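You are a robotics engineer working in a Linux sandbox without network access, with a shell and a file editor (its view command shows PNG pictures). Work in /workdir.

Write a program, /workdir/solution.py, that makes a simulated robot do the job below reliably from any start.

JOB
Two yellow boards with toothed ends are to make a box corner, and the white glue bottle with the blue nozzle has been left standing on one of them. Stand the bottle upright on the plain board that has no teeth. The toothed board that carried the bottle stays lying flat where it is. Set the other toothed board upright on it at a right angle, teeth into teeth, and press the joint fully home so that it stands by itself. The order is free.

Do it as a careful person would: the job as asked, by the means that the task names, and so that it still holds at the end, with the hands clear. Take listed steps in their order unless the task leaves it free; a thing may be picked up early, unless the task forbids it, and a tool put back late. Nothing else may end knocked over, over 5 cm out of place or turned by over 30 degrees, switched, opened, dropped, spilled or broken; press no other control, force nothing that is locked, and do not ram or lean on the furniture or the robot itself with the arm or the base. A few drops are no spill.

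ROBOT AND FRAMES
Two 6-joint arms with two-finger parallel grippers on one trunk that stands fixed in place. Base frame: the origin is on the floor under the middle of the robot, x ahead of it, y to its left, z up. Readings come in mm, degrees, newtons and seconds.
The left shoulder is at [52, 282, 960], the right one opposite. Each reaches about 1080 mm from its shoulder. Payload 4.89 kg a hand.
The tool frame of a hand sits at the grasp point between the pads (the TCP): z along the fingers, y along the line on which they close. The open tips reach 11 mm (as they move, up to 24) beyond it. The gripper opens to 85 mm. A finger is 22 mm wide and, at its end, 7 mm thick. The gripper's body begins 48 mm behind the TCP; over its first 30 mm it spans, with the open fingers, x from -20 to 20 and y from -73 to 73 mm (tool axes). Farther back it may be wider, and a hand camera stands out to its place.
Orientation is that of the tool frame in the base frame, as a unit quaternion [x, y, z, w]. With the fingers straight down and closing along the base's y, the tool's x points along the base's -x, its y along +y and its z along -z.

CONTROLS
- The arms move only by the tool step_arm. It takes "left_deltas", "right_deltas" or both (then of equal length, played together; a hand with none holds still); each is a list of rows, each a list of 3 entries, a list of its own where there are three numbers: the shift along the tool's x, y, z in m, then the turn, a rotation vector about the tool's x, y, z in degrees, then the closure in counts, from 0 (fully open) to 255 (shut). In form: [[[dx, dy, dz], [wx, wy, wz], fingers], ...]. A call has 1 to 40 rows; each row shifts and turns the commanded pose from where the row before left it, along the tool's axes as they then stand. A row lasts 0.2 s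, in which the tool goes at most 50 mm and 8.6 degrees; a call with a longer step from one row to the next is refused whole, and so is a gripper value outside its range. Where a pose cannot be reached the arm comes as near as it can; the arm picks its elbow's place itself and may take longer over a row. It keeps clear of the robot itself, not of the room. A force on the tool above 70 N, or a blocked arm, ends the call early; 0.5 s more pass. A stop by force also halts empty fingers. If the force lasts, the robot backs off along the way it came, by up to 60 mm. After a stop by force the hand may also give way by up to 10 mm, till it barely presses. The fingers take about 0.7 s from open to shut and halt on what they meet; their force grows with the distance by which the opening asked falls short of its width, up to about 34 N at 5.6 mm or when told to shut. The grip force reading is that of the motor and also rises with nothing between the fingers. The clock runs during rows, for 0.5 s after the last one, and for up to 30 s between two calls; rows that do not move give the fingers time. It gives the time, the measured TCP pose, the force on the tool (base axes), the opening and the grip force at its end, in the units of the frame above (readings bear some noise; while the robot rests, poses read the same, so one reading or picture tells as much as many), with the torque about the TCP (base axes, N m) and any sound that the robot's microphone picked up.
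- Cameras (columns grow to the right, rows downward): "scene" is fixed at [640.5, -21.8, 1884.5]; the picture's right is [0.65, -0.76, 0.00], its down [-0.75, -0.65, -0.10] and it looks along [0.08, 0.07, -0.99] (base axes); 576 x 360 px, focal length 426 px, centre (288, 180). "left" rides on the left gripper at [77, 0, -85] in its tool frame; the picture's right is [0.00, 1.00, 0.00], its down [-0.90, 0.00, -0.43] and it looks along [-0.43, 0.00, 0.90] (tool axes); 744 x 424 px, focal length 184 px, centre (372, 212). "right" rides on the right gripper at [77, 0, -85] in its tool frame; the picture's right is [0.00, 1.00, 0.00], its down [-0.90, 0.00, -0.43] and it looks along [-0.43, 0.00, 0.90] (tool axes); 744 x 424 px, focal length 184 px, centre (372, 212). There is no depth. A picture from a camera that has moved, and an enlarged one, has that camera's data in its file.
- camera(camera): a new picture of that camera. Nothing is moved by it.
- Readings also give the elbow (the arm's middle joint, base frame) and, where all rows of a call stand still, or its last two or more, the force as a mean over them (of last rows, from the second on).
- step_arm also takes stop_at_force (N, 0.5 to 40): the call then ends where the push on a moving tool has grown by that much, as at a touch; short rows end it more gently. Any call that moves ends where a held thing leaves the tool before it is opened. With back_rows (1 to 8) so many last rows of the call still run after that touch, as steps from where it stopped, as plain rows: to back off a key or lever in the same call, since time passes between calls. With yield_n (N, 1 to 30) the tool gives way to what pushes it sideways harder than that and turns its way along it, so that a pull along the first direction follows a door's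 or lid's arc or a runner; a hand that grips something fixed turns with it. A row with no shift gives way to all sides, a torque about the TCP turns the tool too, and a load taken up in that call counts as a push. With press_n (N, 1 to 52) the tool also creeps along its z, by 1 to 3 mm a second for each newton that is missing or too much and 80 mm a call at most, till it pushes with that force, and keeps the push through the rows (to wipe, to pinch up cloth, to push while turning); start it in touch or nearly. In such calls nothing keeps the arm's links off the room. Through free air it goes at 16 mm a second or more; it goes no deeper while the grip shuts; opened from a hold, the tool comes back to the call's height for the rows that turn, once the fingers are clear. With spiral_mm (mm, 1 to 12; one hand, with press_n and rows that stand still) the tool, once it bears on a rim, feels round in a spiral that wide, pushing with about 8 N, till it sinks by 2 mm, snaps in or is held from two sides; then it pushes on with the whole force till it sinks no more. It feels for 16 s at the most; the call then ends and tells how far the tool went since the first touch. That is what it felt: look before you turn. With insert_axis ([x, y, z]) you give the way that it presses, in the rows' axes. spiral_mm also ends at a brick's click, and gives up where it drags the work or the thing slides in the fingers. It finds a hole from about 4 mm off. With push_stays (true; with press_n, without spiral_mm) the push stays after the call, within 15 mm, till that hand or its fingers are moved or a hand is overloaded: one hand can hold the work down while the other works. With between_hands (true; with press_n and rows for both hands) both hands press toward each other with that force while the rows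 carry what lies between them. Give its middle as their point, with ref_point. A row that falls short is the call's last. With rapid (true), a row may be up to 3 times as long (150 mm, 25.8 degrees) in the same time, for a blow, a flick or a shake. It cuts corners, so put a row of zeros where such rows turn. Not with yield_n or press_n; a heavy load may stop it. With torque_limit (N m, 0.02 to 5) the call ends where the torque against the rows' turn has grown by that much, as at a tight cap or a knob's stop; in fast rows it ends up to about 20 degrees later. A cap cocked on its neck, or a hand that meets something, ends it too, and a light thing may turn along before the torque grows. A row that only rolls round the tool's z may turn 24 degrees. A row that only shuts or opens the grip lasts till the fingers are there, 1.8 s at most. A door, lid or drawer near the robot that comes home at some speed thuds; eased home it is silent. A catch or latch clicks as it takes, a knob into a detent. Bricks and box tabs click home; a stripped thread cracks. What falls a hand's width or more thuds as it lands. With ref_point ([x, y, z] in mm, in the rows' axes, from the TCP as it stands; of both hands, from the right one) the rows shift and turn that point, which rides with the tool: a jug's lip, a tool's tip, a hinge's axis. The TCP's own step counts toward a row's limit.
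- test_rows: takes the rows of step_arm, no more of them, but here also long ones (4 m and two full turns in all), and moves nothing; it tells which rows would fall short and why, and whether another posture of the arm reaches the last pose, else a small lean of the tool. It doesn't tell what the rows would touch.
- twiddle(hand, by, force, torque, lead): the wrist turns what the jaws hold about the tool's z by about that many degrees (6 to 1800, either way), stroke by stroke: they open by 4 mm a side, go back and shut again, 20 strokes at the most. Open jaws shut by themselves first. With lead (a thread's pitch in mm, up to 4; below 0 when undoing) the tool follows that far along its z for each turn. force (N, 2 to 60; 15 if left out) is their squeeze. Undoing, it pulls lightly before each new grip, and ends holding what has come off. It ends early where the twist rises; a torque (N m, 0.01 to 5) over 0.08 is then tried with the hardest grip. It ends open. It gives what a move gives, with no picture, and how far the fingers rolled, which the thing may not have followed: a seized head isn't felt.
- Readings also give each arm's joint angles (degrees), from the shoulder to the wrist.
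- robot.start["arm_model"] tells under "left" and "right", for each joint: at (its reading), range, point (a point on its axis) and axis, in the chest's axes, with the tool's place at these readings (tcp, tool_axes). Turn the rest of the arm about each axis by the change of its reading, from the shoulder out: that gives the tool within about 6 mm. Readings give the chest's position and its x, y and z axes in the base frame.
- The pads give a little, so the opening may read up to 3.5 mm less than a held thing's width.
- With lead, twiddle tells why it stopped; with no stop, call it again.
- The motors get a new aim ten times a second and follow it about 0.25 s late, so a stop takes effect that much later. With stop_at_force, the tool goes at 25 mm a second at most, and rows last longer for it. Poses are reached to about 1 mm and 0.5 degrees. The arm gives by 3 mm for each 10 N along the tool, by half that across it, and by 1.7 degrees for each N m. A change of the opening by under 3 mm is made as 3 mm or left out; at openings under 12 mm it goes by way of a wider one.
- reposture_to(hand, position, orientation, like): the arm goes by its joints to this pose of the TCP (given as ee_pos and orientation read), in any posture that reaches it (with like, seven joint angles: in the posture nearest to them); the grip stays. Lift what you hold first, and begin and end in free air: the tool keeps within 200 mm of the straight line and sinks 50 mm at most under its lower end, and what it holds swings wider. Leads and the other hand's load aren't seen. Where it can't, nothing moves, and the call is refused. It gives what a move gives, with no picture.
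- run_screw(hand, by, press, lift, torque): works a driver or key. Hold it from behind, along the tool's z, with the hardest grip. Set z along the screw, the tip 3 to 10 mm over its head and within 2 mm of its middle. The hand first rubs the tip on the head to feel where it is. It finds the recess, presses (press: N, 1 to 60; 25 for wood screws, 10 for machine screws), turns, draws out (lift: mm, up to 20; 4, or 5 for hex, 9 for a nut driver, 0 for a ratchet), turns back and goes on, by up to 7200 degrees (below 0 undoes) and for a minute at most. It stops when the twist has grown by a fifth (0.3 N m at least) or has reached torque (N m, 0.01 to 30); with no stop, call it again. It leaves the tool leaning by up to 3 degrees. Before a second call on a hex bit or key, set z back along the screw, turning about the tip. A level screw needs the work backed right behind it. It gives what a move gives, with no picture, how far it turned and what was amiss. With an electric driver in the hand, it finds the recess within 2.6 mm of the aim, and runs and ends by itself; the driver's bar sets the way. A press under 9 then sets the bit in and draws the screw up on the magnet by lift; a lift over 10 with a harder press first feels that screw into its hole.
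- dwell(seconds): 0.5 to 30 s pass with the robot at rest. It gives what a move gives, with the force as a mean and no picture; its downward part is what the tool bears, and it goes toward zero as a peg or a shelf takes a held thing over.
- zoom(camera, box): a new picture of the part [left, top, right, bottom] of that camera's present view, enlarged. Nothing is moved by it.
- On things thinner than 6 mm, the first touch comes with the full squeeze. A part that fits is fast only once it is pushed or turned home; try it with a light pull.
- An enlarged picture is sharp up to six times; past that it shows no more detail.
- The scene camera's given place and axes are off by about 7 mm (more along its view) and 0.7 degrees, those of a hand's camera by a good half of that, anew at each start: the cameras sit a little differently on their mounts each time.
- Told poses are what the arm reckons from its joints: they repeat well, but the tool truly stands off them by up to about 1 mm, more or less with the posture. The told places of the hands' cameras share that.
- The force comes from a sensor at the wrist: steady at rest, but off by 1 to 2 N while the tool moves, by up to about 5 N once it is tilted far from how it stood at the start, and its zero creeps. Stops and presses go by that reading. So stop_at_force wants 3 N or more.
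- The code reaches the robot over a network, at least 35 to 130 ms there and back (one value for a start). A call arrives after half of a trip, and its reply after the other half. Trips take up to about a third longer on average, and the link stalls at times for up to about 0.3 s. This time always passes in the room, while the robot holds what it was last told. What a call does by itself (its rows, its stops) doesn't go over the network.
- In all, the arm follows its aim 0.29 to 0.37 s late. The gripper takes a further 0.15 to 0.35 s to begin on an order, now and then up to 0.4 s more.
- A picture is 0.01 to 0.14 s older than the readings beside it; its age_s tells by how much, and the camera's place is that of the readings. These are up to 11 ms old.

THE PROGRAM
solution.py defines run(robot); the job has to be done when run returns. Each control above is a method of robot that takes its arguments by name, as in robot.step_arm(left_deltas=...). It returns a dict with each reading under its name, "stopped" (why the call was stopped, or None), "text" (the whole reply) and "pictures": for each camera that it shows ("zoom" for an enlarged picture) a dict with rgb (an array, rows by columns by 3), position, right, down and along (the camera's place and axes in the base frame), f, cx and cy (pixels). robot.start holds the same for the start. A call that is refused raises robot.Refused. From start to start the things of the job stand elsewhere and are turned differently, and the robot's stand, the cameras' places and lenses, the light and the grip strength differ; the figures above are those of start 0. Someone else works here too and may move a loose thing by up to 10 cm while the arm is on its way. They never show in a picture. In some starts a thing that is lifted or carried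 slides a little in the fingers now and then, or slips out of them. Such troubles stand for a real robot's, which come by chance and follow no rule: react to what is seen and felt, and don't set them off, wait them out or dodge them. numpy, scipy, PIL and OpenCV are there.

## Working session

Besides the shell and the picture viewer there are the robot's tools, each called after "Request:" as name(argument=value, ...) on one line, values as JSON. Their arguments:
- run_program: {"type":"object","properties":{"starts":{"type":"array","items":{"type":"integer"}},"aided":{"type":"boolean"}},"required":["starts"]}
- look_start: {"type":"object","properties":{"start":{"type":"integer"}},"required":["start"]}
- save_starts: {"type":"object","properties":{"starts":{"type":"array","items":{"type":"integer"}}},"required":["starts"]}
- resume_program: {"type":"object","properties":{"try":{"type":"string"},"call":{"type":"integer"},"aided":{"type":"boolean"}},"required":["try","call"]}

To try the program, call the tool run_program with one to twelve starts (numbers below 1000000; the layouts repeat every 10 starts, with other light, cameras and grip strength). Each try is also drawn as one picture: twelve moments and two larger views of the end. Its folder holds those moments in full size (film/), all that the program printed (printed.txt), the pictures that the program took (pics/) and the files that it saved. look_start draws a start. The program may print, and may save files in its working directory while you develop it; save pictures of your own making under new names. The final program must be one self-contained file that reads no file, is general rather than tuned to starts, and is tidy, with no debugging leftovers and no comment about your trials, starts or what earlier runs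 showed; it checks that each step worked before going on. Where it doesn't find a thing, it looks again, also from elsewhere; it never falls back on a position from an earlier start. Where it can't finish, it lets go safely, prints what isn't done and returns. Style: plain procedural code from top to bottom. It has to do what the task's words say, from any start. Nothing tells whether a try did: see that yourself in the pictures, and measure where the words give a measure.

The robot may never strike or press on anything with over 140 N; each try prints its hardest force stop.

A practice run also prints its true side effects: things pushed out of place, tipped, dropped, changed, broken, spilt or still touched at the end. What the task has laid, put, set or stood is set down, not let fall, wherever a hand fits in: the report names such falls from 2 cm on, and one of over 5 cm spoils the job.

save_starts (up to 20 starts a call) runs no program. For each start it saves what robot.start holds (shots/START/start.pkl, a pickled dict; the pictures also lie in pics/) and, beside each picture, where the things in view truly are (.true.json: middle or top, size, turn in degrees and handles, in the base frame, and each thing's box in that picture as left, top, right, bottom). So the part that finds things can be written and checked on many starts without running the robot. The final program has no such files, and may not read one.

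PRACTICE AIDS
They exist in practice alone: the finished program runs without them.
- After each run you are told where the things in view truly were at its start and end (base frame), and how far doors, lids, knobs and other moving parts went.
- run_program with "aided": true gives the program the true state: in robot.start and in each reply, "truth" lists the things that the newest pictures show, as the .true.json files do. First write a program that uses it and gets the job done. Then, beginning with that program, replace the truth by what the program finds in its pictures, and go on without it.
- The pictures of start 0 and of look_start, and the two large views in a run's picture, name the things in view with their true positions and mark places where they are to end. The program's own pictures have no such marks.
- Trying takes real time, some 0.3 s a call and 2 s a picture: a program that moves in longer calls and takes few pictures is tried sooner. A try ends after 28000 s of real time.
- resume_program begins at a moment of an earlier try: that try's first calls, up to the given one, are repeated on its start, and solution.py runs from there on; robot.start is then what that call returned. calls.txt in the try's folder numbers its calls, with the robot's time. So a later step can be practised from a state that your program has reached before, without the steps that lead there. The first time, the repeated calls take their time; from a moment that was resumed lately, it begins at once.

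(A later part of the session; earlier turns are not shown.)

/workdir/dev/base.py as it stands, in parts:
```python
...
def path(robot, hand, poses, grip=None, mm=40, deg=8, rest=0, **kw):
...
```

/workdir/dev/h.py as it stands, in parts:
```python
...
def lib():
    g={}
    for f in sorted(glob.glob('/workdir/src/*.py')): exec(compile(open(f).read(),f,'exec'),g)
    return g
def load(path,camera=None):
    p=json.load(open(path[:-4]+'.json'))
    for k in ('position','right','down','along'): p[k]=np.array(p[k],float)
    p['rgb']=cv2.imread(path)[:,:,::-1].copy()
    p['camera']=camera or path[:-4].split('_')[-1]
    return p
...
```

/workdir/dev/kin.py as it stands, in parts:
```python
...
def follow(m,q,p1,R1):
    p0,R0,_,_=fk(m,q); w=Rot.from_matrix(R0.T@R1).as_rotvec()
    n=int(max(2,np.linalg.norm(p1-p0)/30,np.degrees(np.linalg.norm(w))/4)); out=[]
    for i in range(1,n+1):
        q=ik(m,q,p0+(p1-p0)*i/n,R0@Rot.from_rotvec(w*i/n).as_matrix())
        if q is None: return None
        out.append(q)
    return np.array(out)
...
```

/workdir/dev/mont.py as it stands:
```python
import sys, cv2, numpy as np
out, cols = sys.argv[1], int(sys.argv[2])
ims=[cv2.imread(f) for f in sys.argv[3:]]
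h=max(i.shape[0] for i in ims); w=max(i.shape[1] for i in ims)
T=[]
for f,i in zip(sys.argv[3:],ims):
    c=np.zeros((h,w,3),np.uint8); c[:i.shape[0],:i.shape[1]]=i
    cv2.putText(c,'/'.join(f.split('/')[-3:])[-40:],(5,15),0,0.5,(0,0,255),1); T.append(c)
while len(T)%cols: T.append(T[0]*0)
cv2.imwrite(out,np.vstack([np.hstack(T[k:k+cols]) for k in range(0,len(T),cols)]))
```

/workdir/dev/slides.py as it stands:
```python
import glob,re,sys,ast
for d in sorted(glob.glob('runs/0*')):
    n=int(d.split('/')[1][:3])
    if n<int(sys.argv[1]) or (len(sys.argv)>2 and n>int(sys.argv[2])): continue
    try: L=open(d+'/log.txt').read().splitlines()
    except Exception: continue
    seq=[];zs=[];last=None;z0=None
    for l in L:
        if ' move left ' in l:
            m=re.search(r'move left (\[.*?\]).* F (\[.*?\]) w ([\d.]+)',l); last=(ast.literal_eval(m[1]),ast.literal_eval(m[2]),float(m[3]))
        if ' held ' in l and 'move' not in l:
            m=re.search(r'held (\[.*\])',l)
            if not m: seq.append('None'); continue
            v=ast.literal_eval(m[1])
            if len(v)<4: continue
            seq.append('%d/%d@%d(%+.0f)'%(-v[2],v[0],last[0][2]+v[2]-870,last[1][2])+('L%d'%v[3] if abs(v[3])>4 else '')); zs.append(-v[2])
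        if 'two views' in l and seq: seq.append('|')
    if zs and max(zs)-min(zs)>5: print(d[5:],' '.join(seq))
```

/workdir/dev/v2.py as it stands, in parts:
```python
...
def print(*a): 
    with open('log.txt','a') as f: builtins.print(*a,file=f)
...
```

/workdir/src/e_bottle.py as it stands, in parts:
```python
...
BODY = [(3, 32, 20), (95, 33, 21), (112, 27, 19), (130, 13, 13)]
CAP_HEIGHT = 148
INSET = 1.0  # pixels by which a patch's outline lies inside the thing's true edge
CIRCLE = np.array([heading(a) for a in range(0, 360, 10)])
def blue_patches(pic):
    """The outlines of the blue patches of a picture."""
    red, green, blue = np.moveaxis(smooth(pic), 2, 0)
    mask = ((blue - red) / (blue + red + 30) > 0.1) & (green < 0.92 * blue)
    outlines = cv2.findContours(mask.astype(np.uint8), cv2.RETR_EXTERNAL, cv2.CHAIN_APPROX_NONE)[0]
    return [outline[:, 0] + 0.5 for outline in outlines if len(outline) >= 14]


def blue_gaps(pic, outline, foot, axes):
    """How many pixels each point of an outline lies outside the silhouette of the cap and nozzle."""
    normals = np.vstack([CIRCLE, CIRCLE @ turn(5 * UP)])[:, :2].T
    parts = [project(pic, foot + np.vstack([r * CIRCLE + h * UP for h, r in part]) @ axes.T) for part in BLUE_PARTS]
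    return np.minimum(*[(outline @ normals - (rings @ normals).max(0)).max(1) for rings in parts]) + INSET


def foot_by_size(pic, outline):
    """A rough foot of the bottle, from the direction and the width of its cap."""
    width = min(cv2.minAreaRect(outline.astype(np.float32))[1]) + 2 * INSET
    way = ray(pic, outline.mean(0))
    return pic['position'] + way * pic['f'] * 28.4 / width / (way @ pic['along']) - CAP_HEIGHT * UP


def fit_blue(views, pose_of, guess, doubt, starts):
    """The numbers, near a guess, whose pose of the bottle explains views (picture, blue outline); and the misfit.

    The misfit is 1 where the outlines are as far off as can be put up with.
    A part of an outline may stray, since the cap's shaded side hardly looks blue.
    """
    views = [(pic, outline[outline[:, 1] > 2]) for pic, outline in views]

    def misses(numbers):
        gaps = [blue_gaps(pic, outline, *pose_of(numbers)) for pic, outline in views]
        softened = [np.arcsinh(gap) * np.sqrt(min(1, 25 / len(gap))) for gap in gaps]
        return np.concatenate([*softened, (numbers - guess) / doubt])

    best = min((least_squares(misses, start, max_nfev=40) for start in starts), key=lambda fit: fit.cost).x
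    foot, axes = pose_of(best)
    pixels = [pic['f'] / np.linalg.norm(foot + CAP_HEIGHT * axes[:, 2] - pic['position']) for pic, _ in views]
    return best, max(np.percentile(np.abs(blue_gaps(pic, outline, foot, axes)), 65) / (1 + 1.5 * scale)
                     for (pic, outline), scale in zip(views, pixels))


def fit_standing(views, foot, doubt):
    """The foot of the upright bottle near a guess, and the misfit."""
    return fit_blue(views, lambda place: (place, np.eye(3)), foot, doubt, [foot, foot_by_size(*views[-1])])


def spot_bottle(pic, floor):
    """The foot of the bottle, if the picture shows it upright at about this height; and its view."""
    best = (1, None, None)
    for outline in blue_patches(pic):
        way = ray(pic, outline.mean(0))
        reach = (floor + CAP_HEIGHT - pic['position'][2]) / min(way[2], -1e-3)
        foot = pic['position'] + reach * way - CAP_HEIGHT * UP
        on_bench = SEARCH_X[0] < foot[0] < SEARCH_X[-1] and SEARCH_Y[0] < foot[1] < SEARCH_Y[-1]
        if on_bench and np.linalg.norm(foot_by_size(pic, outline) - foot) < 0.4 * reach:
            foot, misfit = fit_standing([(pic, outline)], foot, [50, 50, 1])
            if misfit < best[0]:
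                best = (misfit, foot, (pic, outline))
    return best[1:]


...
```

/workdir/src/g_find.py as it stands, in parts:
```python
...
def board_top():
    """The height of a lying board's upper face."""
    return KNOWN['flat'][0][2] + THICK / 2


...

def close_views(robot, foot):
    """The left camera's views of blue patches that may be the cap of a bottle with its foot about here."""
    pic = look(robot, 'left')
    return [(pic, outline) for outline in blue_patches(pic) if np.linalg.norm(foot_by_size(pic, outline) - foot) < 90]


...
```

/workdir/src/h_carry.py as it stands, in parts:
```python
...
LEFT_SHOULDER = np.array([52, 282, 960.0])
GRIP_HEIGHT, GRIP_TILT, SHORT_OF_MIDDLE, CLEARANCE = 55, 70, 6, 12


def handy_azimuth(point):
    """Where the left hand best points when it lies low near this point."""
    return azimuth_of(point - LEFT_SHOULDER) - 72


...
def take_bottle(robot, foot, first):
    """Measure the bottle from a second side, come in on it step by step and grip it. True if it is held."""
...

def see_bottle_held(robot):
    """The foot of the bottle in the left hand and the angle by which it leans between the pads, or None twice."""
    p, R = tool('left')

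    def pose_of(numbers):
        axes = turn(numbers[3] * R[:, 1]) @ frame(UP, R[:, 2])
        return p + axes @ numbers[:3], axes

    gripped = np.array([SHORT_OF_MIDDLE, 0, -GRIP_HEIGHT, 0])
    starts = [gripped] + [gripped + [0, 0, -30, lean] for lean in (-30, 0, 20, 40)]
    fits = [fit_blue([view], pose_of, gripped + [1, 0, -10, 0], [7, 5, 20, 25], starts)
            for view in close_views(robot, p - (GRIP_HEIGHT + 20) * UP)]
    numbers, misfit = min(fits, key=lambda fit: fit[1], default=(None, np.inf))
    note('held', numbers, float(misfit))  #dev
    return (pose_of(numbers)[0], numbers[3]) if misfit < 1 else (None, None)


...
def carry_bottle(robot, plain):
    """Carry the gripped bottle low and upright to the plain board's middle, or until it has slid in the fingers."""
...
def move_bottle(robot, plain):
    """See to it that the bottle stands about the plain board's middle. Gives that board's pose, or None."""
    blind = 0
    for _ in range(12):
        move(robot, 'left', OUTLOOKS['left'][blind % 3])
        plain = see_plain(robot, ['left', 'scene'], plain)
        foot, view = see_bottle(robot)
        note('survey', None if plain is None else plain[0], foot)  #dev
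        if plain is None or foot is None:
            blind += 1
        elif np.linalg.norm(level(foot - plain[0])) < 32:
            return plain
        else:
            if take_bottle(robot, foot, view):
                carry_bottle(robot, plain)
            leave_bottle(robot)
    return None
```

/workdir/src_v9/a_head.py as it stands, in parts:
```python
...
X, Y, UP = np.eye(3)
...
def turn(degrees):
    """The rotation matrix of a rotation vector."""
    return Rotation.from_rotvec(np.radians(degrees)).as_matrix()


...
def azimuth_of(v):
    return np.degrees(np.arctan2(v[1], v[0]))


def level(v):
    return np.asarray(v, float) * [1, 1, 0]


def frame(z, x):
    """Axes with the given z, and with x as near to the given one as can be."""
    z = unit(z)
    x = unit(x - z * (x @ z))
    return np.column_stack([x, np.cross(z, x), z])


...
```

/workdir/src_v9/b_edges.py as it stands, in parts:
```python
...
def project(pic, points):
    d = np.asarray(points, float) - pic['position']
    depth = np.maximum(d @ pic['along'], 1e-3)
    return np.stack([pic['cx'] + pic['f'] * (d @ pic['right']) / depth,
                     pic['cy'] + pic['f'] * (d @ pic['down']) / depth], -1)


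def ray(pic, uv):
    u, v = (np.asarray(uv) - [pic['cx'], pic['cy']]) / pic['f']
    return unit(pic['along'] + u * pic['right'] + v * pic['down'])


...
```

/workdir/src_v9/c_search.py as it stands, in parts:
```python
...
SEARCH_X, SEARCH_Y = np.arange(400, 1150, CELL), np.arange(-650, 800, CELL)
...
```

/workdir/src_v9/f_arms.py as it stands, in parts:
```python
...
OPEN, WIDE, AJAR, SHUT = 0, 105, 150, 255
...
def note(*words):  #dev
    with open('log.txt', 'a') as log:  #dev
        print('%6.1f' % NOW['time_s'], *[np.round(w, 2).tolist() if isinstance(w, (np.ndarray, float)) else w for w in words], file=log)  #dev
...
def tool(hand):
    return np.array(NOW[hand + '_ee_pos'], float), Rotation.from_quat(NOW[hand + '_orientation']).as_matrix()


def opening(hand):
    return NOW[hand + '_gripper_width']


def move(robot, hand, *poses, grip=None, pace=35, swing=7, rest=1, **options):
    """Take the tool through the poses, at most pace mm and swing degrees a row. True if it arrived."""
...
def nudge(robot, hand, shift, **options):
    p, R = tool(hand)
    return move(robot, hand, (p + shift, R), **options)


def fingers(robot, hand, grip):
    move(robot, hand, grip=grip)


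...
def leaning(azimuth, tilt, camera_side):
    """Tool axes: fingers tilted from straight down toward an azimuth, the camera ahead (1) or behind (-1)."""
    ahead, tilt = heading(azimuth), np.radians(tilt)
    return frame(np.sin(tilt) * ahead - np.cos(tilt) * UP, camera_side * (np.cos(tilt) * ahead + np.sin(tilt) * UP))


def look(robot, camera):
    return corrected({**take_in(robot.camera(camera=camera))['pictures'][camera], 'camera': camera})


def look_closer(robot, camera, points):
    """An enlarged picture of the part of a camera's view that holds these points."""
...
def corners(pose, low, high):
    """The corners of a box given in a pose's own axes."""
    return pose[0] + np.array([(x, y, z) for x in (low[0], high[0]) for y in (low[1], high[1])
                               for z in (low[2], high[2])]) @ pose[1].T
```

```bash
cd /workdir && python3 dev/slides.py 47; grep "held\|bottle\|two views\|survey\|move left\|heard" runs/047_start1280/log.txt | sed -n 10,44p | cut -c1-240; ls runs/047_start1280/pics | grep left.png | sed -n 8,24p | tr '\n' ' '
```

```text
047_start1271 56/8@19(+3) 69/12@19(+5) 69/12@30(-1) 69/12@29(+1) 69/12@30(+1) 69/13@30(-0) 69/12@30(+0) 69/12@31(+0) 69/13@30(+1) 69/12@31(-0) 69/11@30(+0) 69/11@30(+0)
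047_start1274 56/9@19(+5) 67/12@18(+5) 78/10@19(+5) | 55/8@19(+5) 55/7@30(+2) 68/16@18(+5) | 55/7@19(+4) 55/7@30(+2) 55/7@30(+2) 55/8@30(+2) 55/7@30(+2) 55/8@30(+2) 55/8@30(+1) 55/8@31(+2) 55/9@29(+2) 55/9@30(+2) 55/8@31(+1) 60/10@25(+1) 60/9@31(+1) 60/9@29(+1) 60/9@30(+1)
047_start1280 56/6@18(-0) 69/11@18(+2) 69/11@29(-3) 69/11@29(-3) 69/12@29(-3) 69/13@28(-3) 69/13@29(-3) | 55/6@0(+0) 55/5@30(-3) 55/5@30(-3) None
047_start1281 55/6@19(-0) 55/6@30(-4) 55/6@31(-2) 55/6@30(-2) 55/7@30(-3) 61/7@24(-2) 61/7@31(-3) 61/7@31(-3) 61/8@30(-3) 61/7@30(-2) 61/8@30(-3) 66/4@26(-3)
047_start223 55/4@18(+1) 55/4@29(-2) 69/15@17(+4) | 56/7@18(+0) 56/7@29(-2) 55/7@30(-2) 56/8@29(-2) 56/8@29(-1) 56/8@30(-1) 56/9@29(-1) 56/9@29(-1) 56/10@29(-0)
047_start232 55/4@19(+6) 56/4@29(+1) 55/4@30(+0) 55/5@31(+0) 55/5@30(+0) 56/6@30(+0) 55/7@31(+0) 55/7@30(+0) 56/7@30(+0) 85/12@2(+3) | 55/7@0(+2) 54/7@30(-0) 55/6@30(+0) 55/6@31(+0) 55/7@30(+0) 55/7@31(+0) 55/9@30(+0) 55/10@29(+0) 55/10@30(+0)
047_start50291 56/6@18(+2) 69/9@18(+2) 68/9@28(-1) 68/9@29(-0) 75/12@23(-1)L4 74/12@28(-1)L4 75/12@28(-0)L4 | 55/3@18(+2) 56/3@30(-1) 73/-6@14(+3)L17 72/-6@29(-1) 73/-6@29(-2) | 55/4@0(+2) 55/2@30(-1) 55/2@30(-1) 55/2@30(-1) 55/3@31(-1) 55/3@30(-1) 55/3@30(-1) 55/5@30(-1)
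  23.9 move left [708.3, 41.8, 944.7] off [0.28, -0.14, -0.14] [0.22, -0.16, -0.09] F [0.8, 1.7, -0.3] w 85.1 
  23.9 bottle [708.13, 32.76, 888.39] 0.16
  26.4 move left [708.4, 42.0, 944.7] off [0.1, 0.2, 0.0] [-0.11, 0.11, 0.02] F [1.1, 1.8, -0.4] w 41.4 
  26.4 held [6.85, -1.61, -56.19, -1.65] 0.1
  29.1 move left [708.5, 41.9, 957.3] off [0.1, -0.1, 0.59] [0.05, -0.09, 0.16] F [0.9, 1.4, 1.8] w 41.1 
  29.1 held [11.39, -1.4, -69.19, 2.17] 0.18
  30.4 move left [707.8, 41.9, 968.5] off [-0.7, 0.0, -0.55] [0.07, 0.07, -0.05] F [0.9, 1.3, -3.4] w 41.1 
  30.4 held [11.21, -1.59, -69.17, 2.08] 0.17
  32.1 move left [713.5, 72.7, 968.9] off [0.64, 0.07, -0.16] [-0.0, -0.0, -0.22] F [1.2, 1.1, -3.2] w 41.1 
  32.1 held [11.39, -1.32, -69.08, 2.06] 0.18
  33.9 move left [718.5, 104.1, 968.5] off [0.06, 0.69, -0.48] [0.06, 0.03, -0.06] F [0.5, 1.2, -3.0] w 41.1 
  33.9 held [12.66, -1.49, -69.11, 2.67] 0.15
  35.6 move left [723.4, 134.4, 968.6] off [0.04, -0.58, -0.19] [-0.2, -0.08, 0.09] F [1.0, 1.2, -2.8] w 41.1 
  35.6 held [13.81, -1.59, -69.67, 3.59] 0.14
  37.2 move left [726.6, 154.6, 968.8] off [-0.22, 0.49, 0.2] [0.0, 0.0, 0.0] F [0.9, 1.3, -2.9] w 41.1 
  37.2 held [13.79, -1.67, -69.37, 3.54] 0.13
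  40.6 move left [726.9, 154.1, 938.3] off [0.3, -0.5, 29.95] [0.0, 0.0, 0.0] F [1.3, 1.2, 0.9] w 41.1 stopped in row 13 (left hand): the force on the tool changed by as much as was asked; the commanded pose now l
  42.5 move left [726.9, 154.1, 938.3] off [0.0, 0.0, 0.0] [0.0, 0.0, 0.0] F [1.2, 1.5, 0.2] w 84.7 
  46.1 move left [714.5, 256.5, 1218.6] off [-0.63, -0.25, 0.25] [0.0, 0.0, 0.0] F [1.2, 1.4, -0.5] w 84.7 
  50.6 move left [600.2, 219.9, 1230.4] off [0.2, -0.1, 0.4] [-0.04, -0.01, 0.22] F [1.9, 1.5, 0.5] w 84.7 
  50.6 survey [759.85, 302.87, 878.82] [717.97, 146.62, 881.82]
  55.5 move left [677.3, 258.7, 1171.4] off [0.37, -0.68, -0.42] [0.27, 0.25, -0.08] F [0.7, 1.2, 0.3] w 84.7 
  55.5 two views [727.0, 142.91, 870.67] 0.23
  59.0 move left [698.0, 305.5, 1013.8] off [-0.21, -0.64, -0.01] [-0.06, -0.03, -0.28] F [1.3, 1.9, 0.6] w 84.7 
  59.0 bottle [727.15, 140.91, 868.83] 0.41
  61.7 move left [714.2, 216.4, 949.6] off [0.33, 0.18, 0.12] [-0.0, 0.05, 0.26] F [1.3, 1.7, 0.2] w 84.7 
  61.7 bottle [726.24, 144.52, 870.23] 0.31
  63.5 move left [725.2, 150.1, 925.3] off [-0.0, -0.33, 0.07] [-0.0, 0.05, 0.26] F [1.4, 2.3, 0.0] w 84.7 
  63.5 bottle [726.48, 144.47, 869.42] 0.11
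  65.8 move left [725.2, 150.3, 925.3] off [0.0, 0.2, 0.0] [-0.05, 0.08, -0.15] F [1.6, 2.1, 0.1] w 41.4 
  65.8 held [6.85, -1.29, -55.85, 0.15] 0.11
  67.6 move left [725.3, 150.0, 956.4] off [0.1, -0.3, 0.29] [0.0, 0.0, 0.0] F [1.5, 1.8, -3.4] w 41.4 
  67.6 held [5.62, -1.27, -55.68, -0.7] 0.12
  69.4 move left [732.1, 181.9, 955.8] off [-0.02, 0.3, -0.22] [0.04, -0.16, -0.32] F [1.2, 1.5, -3.0] w 41.4 
  69.4 held [5.13, -1.24, -55.5, -0.86] 0.12
029_left.png 032_left.png 034_left.png 036_left.png 039_left.png 041_left.png 043_left.png 046_left.png 054_left.png 058_left.png 063_left.png 066_left.png 068_left.png 070_left.png 073_left.png 075_left.png 077_left.png 
```

```bash
cd /workdir && grep "held\|bottle\|two views\|survey\|move left\|heard" runs/047_start1280/log.txt | sed -n 45,54p | cut -c1-260; R=runs/047_start1280/pics; ls $R | grep left.png | sed -n 24,28p; python3 dev/mont.py m.png 2 $R/075_left.png $R/077_left.png $R/080_left.png $R/0{8[1-9]}_left.png 2>/dev/null || true;  grep "held\|move left" runs/047_start50291/log.txt | sed -n 26,42p | cut -c1-200
```

```text
  71.1 move left [739.1, 213.0, 955.9] off [0.13, -0.27, 0.05] [-0.08, 0.01, -0.11] F [1.6, 1.7, -0.4] w 31.1 stopped in row 4 (left hand): the held thing left the tool; the commanded pose is now the measured one
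  71.1 held None inf
  75.3 move left [739.1, 212.8, 908.8] off [0.0, -0.2, 0.52] [0.51, 0.13, -0.05] F [2.2, 1.5, 3.2] w 0.0 
  77.2 move left [739.0, 212.8, 908.9] off [-0.1, 0.0, 0.1] [-0.06, -0.07, 0.04] F [1.9, 1.0, 4.7] w 85.1 
  81.0 move left [714.4, 315.4, 1216.9] off [-0.35, 2.36, -1.38] [-0.39, -0.13, 0.16] F [1.2, 1.6, -0.3] w 85.1 
  85.7 move left [599.0, 220.5, 1230.1] off [-1.0, 0.5, 0.1] [-0.13, 0.1, 0.09] F [1.7, 1.6, 0.1] w 85.1 
  85.7 survey [759.85, 302.63, 878.75] None
  88.0 move left [681.1, 369.7, 1200.5] off [1.1, -0.3, 0.5] [-0.09, -0.05, -0.24] F [0.7, 0.4, 0.3] w 85.1 
  88.0 survey [759.51, 302.46, 878.75] None
  90.8 move left [559.9, 129.5, 1239.3] off [-0.1, -0.5, -0.7] [0.25, -0.16, 0.15] F [2.0, 2.4, 0.3] w 85.1 
077_left.png
085_left.png
089_left.png
092_left.png
096_left.png
  54.4 move left [708.7, 191.1, 1030.9] off [0.3, -0.67, -0.06] [0.13, -0.09, -0.18] F [3.1, -0.4, 1.9] w 85.2 
  57.1 move left [716.6, 101.7, 969.2] off [0.19, 0.33, 0.07] [-0.1, -0.04, 0.18] F [3.3, -0.5, 1.6] w 85.2 
  58.9 move left [722.2, 34.8, 944.7] off [0.43, -0.27, 0.23] [0.12, 0.01, -0.05] F [3.2, -0.2, 1.7] w 85.2 
  61.5 move left [722.1, 35.1, 944.7] off [-0.1, 0.3, 0.0] [0.0, 0.0, 0.0] F [3.2, 0.0, 1.7] w 41.2 
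  61.5 held [3.47, -0.94, -55.87, -2.32] 0.14
  62.9 move left [722.5, 35.3, 956.2] off [0.4, 0.2, -0.13] [-0.07, 0.02, 0.18] F [3.3, -0.5, -0.9] w 41.2 
  62.9 held [3.51, -0.99, -56.11, -2.51] 0.13
  64.6 move left [732.6, 67.8, 957.8] off [-0.65, 0.56, 1.23] [-0.06, 0.16, -0.2] F [3.2, 0.6, 2.9] w 41.2 
  64.6 held [-6.03, 0.55, -73.3, 17.83] 0.11
  67.0 move left [732.9, 67.4, 972.8] off [0.3, -0.4, -0.86] [0.16, -0.06, -0.15] F [2.3, -0.5, -1.4] w 41.2 
  67.0 held [-6.01, 0.17, -72.93, -0.16] 0.12
  68.5 move left [737.0, 78.3, 972.6] off [0.12, -0.42, -0.2] [0.01, -0.15, 0.07] F [2.0, -0.6, -2.1] w 41.2 
  68.5 held [-6.52, 0.38, -73.21, -0.44] 0.11
  71.8 move left [737.2, 77.4, 943.8] off [0.2, -0.9, 35.44] [0.0, 0.0, 0.0] F [2.1, -0.4, -1.1] w 41.2 stopped in row 12 (left hand): the force on the tool changed by as much as was asked; the comman
  73.3 move left [736.5, 78.7, 944.3] off [-0.7, 1.3, 0.5] [-0.15, -0.01, -0.0] F [1.6, 0.5, 1.6] w 85.2 
  76.5 move left [726.9, 164.3, 1217.3] off [0.12, -0.71, -1.06] [0.15, 0.01, 0.0] F [2.4, -0.4, 0.8] w 85.2 
  80.8 move left [600.8, 220.2, 1230.4] off [0.8, 0.2, 0.4] [-0.11, -0.01, -0.02] F [0.6, 0.2, -0.5] w 85.2 
```

```bash
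cd /workdir && R=runs/047_start1280/pics; ls $R | grep png | sed -n 38,52p | tr '\n' ' '; python3 dev/mont.py m.png 2 $R/075_left.png $R/077_left.png $R/085_left.png $R/073_left.png; grep -n "" runs/047_start1280/calls.txt | sed -n 64,76p
```

```text
068_left.png 070_left.png 073_left.png 075_left.png 077_left.png 084_zoom.png 085_left.png 088_zoom.png 089_left.png 091_zoom.png 092_left.png 095_zoom.png 096_left.png 098_zoom.png 099_left.png 64:64 69.4 s camera
65:65 71.1 s step_arm
66:66 71.2 s camera
67:67 75.3 s step_arm
68:68 77.2 s step_arm
69:69 81.0 s step_arm
70:70 85.7 s step_arm
71:71 85.8 s zoom
72:72 86.0 s camera
73:73 88.0 s step_arm
74:74 88.0 s zoom
75:75 88.3 s camera
76:76 90.8 s step_arm
```

View /workdir/m.png

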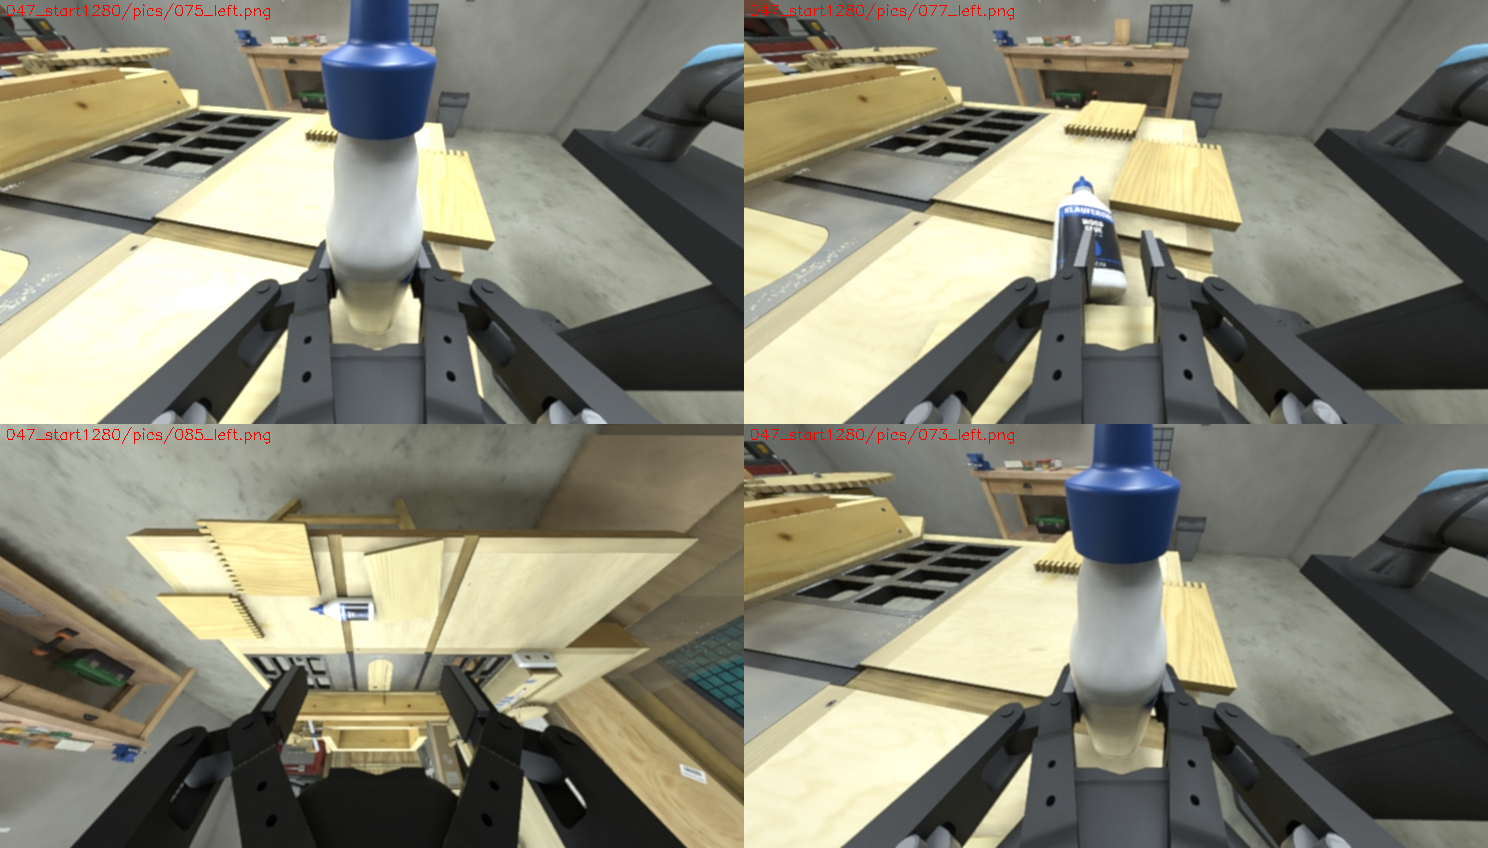

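```bash
cd /workdir && cat dev/kin.py; python3 - <<'E'
import pickle
s=pickle.load(open('/workdir/shots/0/start.pkl','rb'))
for j in s['arm_model']['left']['joints'] if 'joints' in s['arm_model']['left'] else s['arm_model']['left']: print(j)
E
cat dev/f5.py | head -40
```

```text
import numpy as np
from scipy.spatial.transform import Rotation as Rot
J=[0,1,3,4,5,6]
def fk(m,q,chest=np.array([0,0,960.])):
    R=np.eye(3); t=np.zeros(3); ax=[]; pt=[]
    for j,a in zip(J,q):
        w=np.array(m['axis'][j]); w=w/np.linalg.norm(w); p=np.array(m['point'][j])
        ax.append(R@w); pt.append(R@p+t+chest)
        Q=Rot.from_rotvec(w*np.radians(a-m['at'][j])).as_matrix()
        t=t+R@(p-Q@p); R=R@Q
    return R@np.array(m['tcp'])+t+chest, R@np.array(m['tool_axes']).T, np.array(ax), np.array(pt)
def ik(m,q,p,R):
    q=np.array(q,float)
    for i in range(60):
        p0,R0,ax,pt=fk(m,q)
        e=np.r_[(p-p0)/300,Rot.from_matrix(R@R0.T).as_rotvec()]
        if np.linalg.norm(e)<1e-4: return q
        Jm=np.vstack([np.cross(ax,p0-pt).T/300,ax.T])
        d=np.linalg.solve(Jm.T@Jm+1e-5*np.eye(6),Jm.T@e)
        q+=np.degrees(d*min(1,0.3/np.abs(d).max()))
    return None
def follow(m,q,p1,R1):
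    p0,R0,_,_=fk(m,q); w=Rot.from_matrix(R0.T@R1).as_rotvec()
    n=int(max(2,np.linalg.norm(p1-p0)/30,np.degrees(np.linalg.norm(w))/4)); out=[]
    for i in range(1,n+1):
        q=ik(m,q,p0+(p1-p0)*i/n,R0@Rot.from_rotvec(w*i/n).as_matrix())
        if q is None: return None
        out.append(q)
    return np.array(out)
def frame(z, x):
    z = np.array(z, float); z /= np.linalg.norm(z)
    x = np.array(x, float); x -= z*(x@z); x /= np.linalg.norm(x)
    return np.column_stack([x, np.cross(z, x), z])
at
range
point
axis
slides
tcp
tool_axes

_count = {}
def _first(name):
    _count[name] = _count.get(name, 0) + 1
    return _count[name]
_mesh, _seat, _run = mesh_teeth, seat, run
def mesh_teeth(robot, board):
    board = _mesh(robot, board)
    if board and _first('mesh') == 1:
        note('FAULT falls to the bottom')
        fingers(robot, 'right', AJAR)
        fingers(robot, 'right', SHUT)
        board = see_joint(robot, board)
        return board and _mesh(robot, board)
    return board
def seat(robot, board, shove):
    if KNOWN['flat'][0][0] < 720:
        return _seat(robot, board, shove)
    if not shove:
        note('FAULT gap overlooked')
        return board
    global match_flat
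    keep = match_flat
    def blind(pic, board):
        p, R = KNOWN['flat']
        KNOWN['flat'] = (p + offset_of(board, (p, R))[1] * R[:, 1], R)
        return True
    match_flat = blind
    blind(None, board)
    board = _seat(robot, board, shove)
    match_flat = keep
    return board
def run(robot):
    _count.clear()
    _run(robot)
```

```bash
cd /workdir && cat > dev/reach_fallen.py <<'E'
import sys; sys.path.insert(0,'dev')
from h import *
import pickle, kin
g=lib(); UP=g['UP']
s=pickle.load(open('/workdir/shots/0/start.pkl','rb')); m=s['arm_model']['left']
print(np.array(m['range']).tolist(), m['at'])
q0=np.array(m['at'])[kin.J]; rng=np.array(m['range'])[kin.J]
q1=kin.follow(m,q0,*g['OUTLOOKS']['left'][0])[-1]; print('outlook',q1)
L=g['leaning']
for pos in [(640,100),(740,150),(860,150),(660,400),(860,450),(760,-80),(850,-200)]:
    print(pos,'handy',round(g['handy_azimuth'](np.array([*pos,900.]))))
    for az in range(-360,361,45):
        # az: direction of the cap; outlook has camera behind => az=180 or -180
        pass
    for az in list(range(-360,1,30))+list(range(30,181,30)):
        q=kin.follow(m,q1,np.array([*pos,1100.]),L(-180,-20,1))[-1]
        a=-180; ok=True; Q=[q]
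        while a!=az:
            a+=30*np.sign(az-a); r=kin.follow(m,q,np.array([*pos,1100.]),L(a,-20,1)); q=r[-1]
        r=kin.follow(m,q,np.array([*pos,895.]),L(az,-20,1))
        if pos==(740,150) or az in(-270,-90,0): print('   ',az,None if r is None else r[-1].round(), '' if r is None or ((r>rng[:,0])&(r<rng[:,1])).all() else 'LIMIT')
E
python3 dev/reach_fallen.py; grep -h "left_joint" -r runs/047_start1280/*.txt | head -3
```

```text
[[-170.0, 170.0], [-95.0, 112.0], [0.0, 0.0], [2.0, 164.0], [-66.0, 273.0], [-170.0, 170.0], [-175.0, 175.0]] [3.47, -5.86, 0.0, 89.13, 83.29, 89.99, 3.45]
outlook [  8.18  -1.38  86.64 107.06  93.05   7.59]
(640, 100) handy -89
    -270 [ 10.  27.  98. 128.  70. -79.] 
    -90 [ 24.  35.  81. 108. 108. 115.] 
    0 [ 15.  38.  73.  91.  85. 194.] LIMIT
(740, 150) handy -83
    -360 [  10.   49.   53.   82.   87. -171.] 
    -330 [   7.   45.   61.   90.   78. -145.] 
    -300 [   5.   40.   72.  103.   72. -116.] 
    -270 [  4.  36.  83. 120.  70. -85.] 
    -240 [  6.  33.  91. 135.  74. -53.] 
    -210 [  9.  32.  94. 145.  83. -20.] 
    -180 [ 13.  33.  93. 145.  94.  12.] 
    -150 [ 16.  35.  88. 137. 104.  44.] 
    -120 [ 17.  38.  79. 122. 109.  77.] 
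    -90 [ 17.  43.  68. 105. 109. 108.] 
    -60 [ 16.  47.  58.  90. 104. 137.] 
    -30 [ 13.  50.  52.  83.  96. 164.] 
    0 [ 10.  49.  53.  82.  87. 189.] LIMIT
    30 [  7.  45.  61.  90.  78. 215.] LIMIT
    60 [  5.  40.  72. 103.  72. 244.] LIMIT
    90 [  4.  36.  83. 120.  70. 275.] LIMIT
    120 [  6.  33.  91. 135.  74. 307.] LIMIT
    150 [  9.  32.  94. 145.  83. 340.] LIMIT
    180 [ 13.  33.  93. 145.  94. 372.] LIMIT
(860, 150) handy -81Traceback (most recent call last):
  File "/workdir/dev/reach_fallen.py", line 19, in <module>
    a+=30*np.sign(az-a); r=kin.follow(m,q,np.array([*pos,1100.]),L(a,-20,1)); q=r[-1]
                                                                                ~^^^^
TypeError: 'NoneType' object is not subscriptable
```

```bash
cd /workdir && cat > dev/reach_fallen.py <<'E'
import sys; sys.path.insert(0,'dev')
from h import *
import pickle, kin
g=lib(); UP=g['UP']
s=pickle.load(open('/workdir/shots/0/start.pkl','rb')); m=s['arm_model']['left']
q0=np.array(m['at'])[kin.J]; rng=np.array(m['range'])[kin.J]
q1=kin.follow(m,q0,*g['OUTLOOKS']['left'][0])[-1]
L=g['leaning']; SH=g['LEFT_SHOULDER']
for pos in [(620,100),(740,150),(860,150),(620,400),(860,400),(900,500),(760,-80),(850,-200)]:
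    P=np.array([*pos,891.]); rad=g['azimuth_of'](P-SH); handy=g['handy_azimuth'](P); out=[]
    for rel in (-350,-330,-300,-270,-225,-180,-135,-90,-60,-30,-10):
        az=rad+rel
        poses=[(P+210*UP,L(a,0,1)) for a in np.linspace(-180,az,4)[1:]]
        R=L(az,-20,1); poses+=[(P-70*R[:,2],R),(P,R),(P+31*UP,R)]
        poses+=[(P+31*UP,L(a,-20,1)) for a in np.linspace(az,handy,5)[1:]]
        poses+=[(P+(10+21*np.cos(np.radians(a))+60*np.sin(np.radians(a)))*UP,L(handy,a-20,1)) for a in range(15,91,15)]
        q=q1; Q=[]; bad=''
        for k,pose in enumerate(poses):
            r=kin.follow(m,q,*pose)
            if r is None: bad='X%d'%k; break
            Q.append(r); q=r[-1]
            v=~((r>rng[:,0])&(r<rng[:,1])).all(0)
            if v.any(): bad='L%d:q%d'%(k,np.argmax(v)+1); break
        out.append(bad or 'ok(%d,%d)'%(np.vstack(Q)[:,2].min(),np.abs(np.vstack(Q)[:,5]).max()))
    print(pos,round(rad),' '.join(o.ljust(11) for o in out))
E
python3 dev/reach_fallen.py
```

```text
(620, 100) -18 ok(65,171)  ok(69,155)  ok(73,129)  ok(73,116)  ok(73,116)  ok(73,116)  ok(73,116)  ok(73,116)  ok(72,129)  ok(65,155)  ok(63,171) 
(740, 150) -11 ok(38,171)  ok(45,154)  ok(53,128)  ok(53,115)  ok(53,115)  ok(53,115)  ok(53,115)  ok(53,115)  ok(50,128)  ok(38,155)  ok(35,171) 
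(860, 150) -9 X0          X0          X0          X0          X0          X0          X0          X0          X0          X0          X0         
(620, 400) 12 ok(83,172)  ok(87,156)  ok(87,130)  ok(87,117)  ok(87,117)  ok(87,117)  ok(87,117)  ok(87,117)  ok(87,130)  ok(83,156)  ok(82,172) 
(860, 400) 8 X3          X3          ok(30,127)  ok(30,114)  ok(30,114)  ok(30,114)  ok(30,114)  ok(30,114)  ok(21,128)  X3          X3         
(900, 500) 14 X0          X0          X0          X0          X0          X0          X0          X0          X0          X0          X0         
(760, -80) -27 X0          X0          X0          X0          X0          X0          X0          X0          X0          X0          X0         
(850, -200) -31 X0          X0          X0          X0          X0          X0          X0          X0          X0          X0          X0         
```

```bash
cd /workdir && cp -r src src_v10 && python3 - <<'E'
p='src/e_bottle.py'; s=open(p).read()
s=s.replace('''def foot_by_size(pic, outline):
    """A rough foot of the bottle, from the direction and the width of its cap."""
    width = min(cv2.minAreaRect(outline.astype(np.float32))[1]) + 2 * INSET
    way = ray(pic, outline.mean(0))
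    return pic['position'] + way * pic['f'] * 28.4 / width / (way @ pic['along']) - CAP_HEIGHT * UP
''','''def nozzle_gap(pic, outline, foot, axes):
    """How many pixels the nozzle's middle lies outside an outline."""
    u, v = project(pic, foot + NOZZLE_HEIGHT * axes[:, 2])
    return max(0, -cv2.pointPolygonTest(outline.astype(np.float32), (u, max(v, 3)), True))


def cap_by_size(pic, outline):
    """The cap's rough place, from the direction and the width of its outline."""
    width = min(cv2.minAreaRect(outline.astype(np.float32))[1]) + 2 * INSET
    way = ray(pic, outline.mean(0))
    return pic['position'] + way * pic['f'] * 28.4 / width / (way @ pic['along'])


def possible_caps(pic, height):
    """The blue patches that have about the cap's size if they are at this height over the bench: place, outline."""
    for outline in blue_patches(pic):
        way = ray(pic, outline.mean(0))
        reach = (height - pic['position'][2]) / min(way[2], -1e-3)
        cap = pic['position'] + reach * way
        on_bench = SEARCH_X[0] < cap[0] < SEARCH_X[-1] and SEARCH_Y[0] < cap[1] < SEARCH_Y[-1]
        if on_bench and np.linalg.norm(cap_by_size(pic, outline) - cap) < 0.4 * reach:
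            yield cap, outline
''')
s=s.replace("CAP_HEIGHT = 148\n","CAP_HEIGHT, NOZZLE_HEIGHT = 148, 162\n")
s=s.replace('''        gaps = [blue_gaps(pic, outline, *pose_of(numbers)) for pic, outline in views]
        softened = [np.arcsinh(gap) * np.sqrt(min(1, 25 / len(gap))) for gap in gaps]
        return np.concatenate([*softened, (numbers - guess) / doubt])
''','''        pose = pose_of(numbers)
        gaps = [blue_gaps(*view, *pose) for view in views]
        softened = [np.arcsinh(gap) * np.sqrt(min(1, 25 / len(gap))) for gap in gaps]
        nozzles = [2 * np.arcsinh(nozzle_gap(*view, *pose)) for view in views]
        return np.concatenate([*softened, nozzles, (numbers - guess) / doubt])
''')
s=s.replace('''    return best, max(np.percentile(np.abs(blue_gaps(pic, outline, foot, axes)), 65) / (1 + 1.5 * scale)
                     for (pic, outline), scale in zip(views, pixels))
''','''    gaps = [np.percentile(np.abs(blue_gaps(*view, foot, axes)), 65) + nozzle_gap(*view, foot, axes) / 4
            for view in views]
    return best, max(gap / (1 + 1.5 * scale) for gap, scale in zip(gaps, pixels))
''')
s=s.replace('''    return fit_blue(views, lambda place: (place, np.eye(3)), foot, doubt, [foot, foot_by_size(*views[-1])])
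''','''    starts = [foot, cap_by_size(*views[-1]) - CAP_HEIGHT * UP]
    return fit_blue(views, lambda place: (place, np.eye(3)), foot, doubt, starts)


def fit_fallen(view, cap):
    """The pose of the bottle, lying with its cap near a guess, and the misfit."""
    def pose_of(numbers):
        axes = frame(turn(numbers[3] * UP) @ turn(numbers[4] * Y) @ X, UP)
        return numbers[:3] - CAP_HEIGHT * axes[:, 2], axes

    starts = [[*cap, azimuth, 0] for azimuth in range(0, 360, 60)]
    numbers, misfit = fit_blue([view], pose_of, [*cap, 0, 0], [40, 40, 10, np.inf, 6], starts)
    return pose_of(numbers), misfit
''')
i=s.index("    for outline in blue_patches(pic):\n        way = ray(pic, outline.mean(0))\n        reach = (floor"); j=s.index("    return best[1:]")
s=s[:i]+'''    for cap, outline in possible_caps(pic, floor + CAP_HEIGHT):
        foot, misfit = fit_standing([(pic, outline)], cap - CAP_HEIGHT * UP, [50, 50, 1])
        if misfit < best[0]:
            best = (misfit, foot, (pic, outline))
'''+s[j:]
open(p,'w').write(s)
p='src/g_find.py'; s=open(p).read()
s=s.replace('''    pic = look(robot, 'left')
    return [(pic, outline) for outline in blue_patches(pic) if np.linalg.norm(foot_by_size(pic, outline) - foot) < 90]
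''','''    pic, cap = look(robot, 'left'), foot + CAP_HEIGHT * UP
    return [(pic, outline) for outline in blue_patches(pic) if np.linalg.norm(cap_by_size(pic, outline) - cap) < 90]
''')
s=s.replace('''def close_views(robot, foot):''','''def see_fallen(robot):
    """The pose of the bottle if the left camera sees it lying on the bench or on a board, or None."""
    height, fits = board_top() + 8, []
    for rough, _ in possible_caps(look(robot, 'left'), height):
        pic = look_closer(robot, 'left', corners((rough, np.eye(3)), [-45] * 3, [45] * 3))
        fits += [fit_fallen((pic, outline), cap) for cap, outline in possible_caps(pic, height)]
    pose, misfit = min(fits, key=lambda fit: fit[1], default=(None, np.inf))
    note('fallen', *([pose[0], pose[1][:, 2]] if pose else []), sorted(round(float(fit[1]), 2) for fit in fits))  #dev
    return pose if misfit < 0.7 and pose[0][2] < height + 60 else None


def close_views(robot, foot):''')
open(p,'w').write(s)

p='src/h_carry.py'; s=open(p).read()
s=s.replace('''def see_bottle_held(robot):''','''def swivel(robot, p, azimuth):
    """Take the left hand, fingers down, to a place and turn its camera to an azimuth the way its wrist allows."""
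    outward = azimuth_of(p - LEFT_SHOULDER)
    first, last = (np.clip((a - outward) % 360, 10, 350) for a in (azimuth_of(tool('left')[1][:, 0]), azimuth))
    return move(robot, 'left', *[(p, leaning(outward + a, GRIP_TILT - 90, 1)) for a in np.linspace(first, last, 4)])


def hover_over(robot, fallen):
    """Bring the open left hand over the fallen bottle's body, with the camera over its cap. True if it arrived."""
    foot, axes = fallen
    azimuth = azimuth_of(axes[:, 2])
    return swivel(robot, foot + FALLEN_GRIP * axes[:, 2] - 80 * leaning(azimuth, GRIP_TILT - 90, 1)[:, 2], azimuth)


def take_fallen(robot, fallen):
    """Grip the fallen bottle from above, turn it handily and tip it upright. True if it is held."""
    fallen = hover_over(robot, fallen) and see_fallen(robot)
    if not (fallen and hover_over(robot, fallen)):
        return False
    nudge(robot, 'left', 110 * tool('left')[1][:, 2], pace=4, stop_at_force=4)
    nudge(robot, 'left', 8 * UP)
    fingers(robot, 'left', SHUT)
    if not 30 < opening('left') < 75:
        return False
    low = level(tool('left')[0]) + (board_top() + CLEARANCE) * UP
    azimuth, angles = handy_azimuth(low), np.arange(0, 91, 10)
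    heights = BODY[0][2] * np.cos(np.radians(angles)) + FALLEN_GRIP * np.sin(np.radians(angles))
    poses = [(low + height * UP, leaning(azimuth, GRIP_TILT - 90 + angle, 1)) for angle, height in zip(angles, heights)]
    return swivel(robot, poses[0][0], azimuth) and move(robot, 'left', *poses, swing=5)


def see_bottle_held(robot):''')
s=s.replace("CLEARANCE = 55, 70, 6, 12\n","CLEARANCE = 55, 70, 6, 12\nFALLEN_GRIP = 60\n")
s=s.replace('''        if plain is None or foot is None:
            blind += 1
        elif np.linalg.norm(level(foot - plain[0])) < 32:
            return plain
        else:
            if take_bottle(robot, foot, view):
                carry_bottle(robot, plain)
''','''        fallen = see_fallen(robot) if foot is None else None
        if plain is None or (foot is None and fallen is None):
            blind += 1
        elif not fallen and np.linalg.norm(level(foot - plain[0])) < 32:
            return plain
        else:
            if take_fallen(robot, fallen) if fallen else take_bottle(robot, foot, view):
                carry_bottle(robot, plain)
''')
open(p,'w').write(s)
E
cat > dev/t_fallen.py <<'E'
import sys; sys.path.insert(0,'dev')
from h import *
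g=lib(); UP=g['UP']
for d in ['047_start1280','045_start50294','035_start128']:
    for f in sorted(glob.glob('runs/%s/pics/*_left.png'%d))[-3:]:
        pic=load(f); t=time.time()
        for cap,o in g['possible_caps'](pic,897):
            (foot,A),mis=g['fit_fallen']((pic,o),cap)
            print(f[5:],len(o),'mid',foot+87*A[:,2],A[:,2],'%.2f'%mis)
        print('  %.1fs'%(time.time()-t))
E
python3 dev/t_fallen.py; grep -n "foot_by_size" src/*.py
```

```text
047_start1280/pics/109_left.png 38 mid [830.6  239.97 894.14] [-0.09 -1.    0.  ] 0.64
047_start1280/pics/109_left.png 30 mid [863.01  33.88 912.34] [-0.75  0.64 -0.17] 0.74
047_start1280/pics/109_left.png 59 mid [870.64 174.75 904.69] [-0.91 -0.42 -0.05] 0.97
  0.3s
047_start1280/pics/113_left.png 24 mid [822.58 135.94 890.73] [-0.17 -0.99  0.01] 0.44
  0.1s
047_start1280/pics/116_left.png 28 mid [829.16 132.25 887.44] [-0.27 -0.96  0.07] 0.56
  0.1s
045_start50294/pics/089_left.png 37 mid [683.93 174.84 884.13] [ 0.25 -0.96  0.1 ] 0.34
  0.1s
045_start50294/pics/092_left.png 40 mid [684.7  173.3  878.23] [ 0.26 -0.95  0.16] 0.37
  0.1s
045_start50294/pics/095_left.png 45 mid [666.49  64.54 893.54] [0.48 0.88 0.02] 0.61
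  0.1s
035_start128/pics/083_left.png 42 mid [718.97  89.74 904.66] [-0.29 -0.96 -0.05] 0.23
  0.1s
035_start128/pics/086_left.png 50 mid [726.42  83.73 898.77] [-0.4  -0.92  0.03] 0.32
  0.1s
035_start128/pics/089_left.png 56 mid [725.96  74.73 893.31] [-0.39 -0.92  0.03] 0.34
  0.1s
```

```bash
cd /workdir && cat > dev/t_held.py <<'E'
import sys; sys.path.insert(0,'dev')
from h import *
def libd(d):
    g={}
    for f in sorted(glob.glob('/workdir/%s/*.py'%d)): exec(compile(open(f).read(),f,'exec'),g)
    g['note']=lambda *a:None
    return g
G=[libd('src_v10'),libd('src')]
def held(g,pic):
    A=np.column_stack([-0.9*pic['down']-0.43*pic['along'],pic['right'],-0.43*pic['down']+0.9*pic['along']]); u,_,v=np.linalg.svd(A); R=u@v
    p=pic['position']-R@[77,0,-85]
    g['tool']=lambda h:(p,R); g['look']=lambda r,c:pic
    foot,lean=g['see_bottle_held'](None)
    return None if foot is None else np.r_[(foot-p)[2],lean].round()
for pat in sys.argv[1:]:
  for d in sorted(glob.glob('runs/'+pat)):
    out=[]
    for f in sorted(glob.glob(d+'/pics/*_left.png')):
        pic=load(f)
        if pic['position'][2]>1120: continue
        a,b=[held(g,pic) for g in G]
        if (a is None)!=(b is None) or (a is not None and np.abs(a-b).max()>2): out.append('%s %s->%s'%(f[-12:-9],a,b))
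    print(d,out)
E
python3 dev/t_held.py 045_start50294 035_start128 '037_*' '047_start5*' 047_start1280
cat > dev/t_spot.py <<'E'
exec(open('dev/t_held.py').read().split('def held')[0])
n=0
for d in sorted(glob.glob('runs/04[2-5]*')):
    for f in sorted(glob.glob(d+'/pics/*_left.png'))[1:5]+sorted(glob.glob(d+'/pics/*_left.png'))[-1:]:
        pic=load(f); a,b=[g['spot_bottle'](pic,886)[0] for g in G]; n+=1
        if (a is None)!=(b is None) or (a is not None and np.abs(a-b).max()>1.5): print(f,a,b)
print(n)
E
python3 dev/t_spot.py
```

```text
runs/045_start50294 ['046 [17. 88.]->[-109.   28.]', '051 [-111.  -10.]->[-25. -69.]', '054 [-111.  -11.]->None']
runs/035_start128 []
runs/037_start1 []
runs/037_start10 []
runs/037_start128 []
runs/037_start2 []
runs/037_start3 []
runs/037_start4 []
runs/037_start5 []
runs/037_start6 []
runs/037_start7 []
runs/037_start9 []
runs/047_start50291 ['073 [-67.  18.]->[-48.  36.]', '078 [-68.   0.]->[-62.  18.]']
runs/047_start50294 []
runs/047_start1280 []
240
```

```bash
cd /workdir && cat > dev/t_held2.py <<'E'
exec(open('dev/t_held.py').read().split('for pat')[0])
T=[]
for f in sys.argv[1:]:
    pic=load('runs/'+f+'_left.png'); im=pic['rgb'].copy()
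    for g,col in zip(G,[(255,0,0),(0,255,0)]):
        keep=g['fit_blue']; res=[]
        def spy(views,pose_of,*a):
            r=keep(views,pose_of,*a); res.append((r[1],r[0],pose_of(r[0]))); return r
        g['fit_blue']=spy; held(g,pic); g['fit_blue']=keep
        res.sort(key=lambda r:r[0]); print(f,[(round(r[0],2),r[1].round()) for r in res])
        foot,A=res[0][2]
        for part in g['BLUE_PARTS']:
            for h,r in part:
                for u in g['project'](pic,foot+(r*g['CIRCLE']+h*g['UP'])@A.T): 
                    if np.abs(u).max()<2000: cv2.circle(im,(int(u[0]),int(u[1])),1,col,-1)
    for o in g['blue_patches'](pic):
        for u in o: im[int(u[1]),int(u[0])]=(255,255,0)
    T.append(im[:,200:544,::-1])
cv2.imwrite('m.png',cv2.resize(np.hstack(T),None,fx=1.2,fy=1.2))
E
python3 dev/t_held2.py 045_start50294/pics/046 045_start50294/pics/051 047_start50291/pics/073 047_start50291/pics/078
```

```text
045_start50294/pics/046 [(np.float64(0.46), array([  20.,    2., -109.,   88.]))]
045_start50294/pics/046 [(np.float64(0.5), array([ -18.,    2., -113.,   28.]))]
045_start50294/pics/051 [(np.float64(0.49), array([  -8.,   -2., -112.,  -10.]))]
045_start50294/pics/051 [(np.float64(0.51), array([  20.,   -2., -122.,  -69.]))]
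047_start50291/pics/073 [(np.float64(0.11), array([ -7.,   2., -68.,  18.]))]
047_start50291/pics/073 [(np.float64(0.22), array([ 16.,   2., -70.,  36.]))]
047_start50291/pics/078 [(np.float64(0.12), array([ -8.,   2., -68.,   0.]))]
047_start50291/pics/078 [(np.float64(0.22), array([ 16.,   1., -70.,  18.]))]
```

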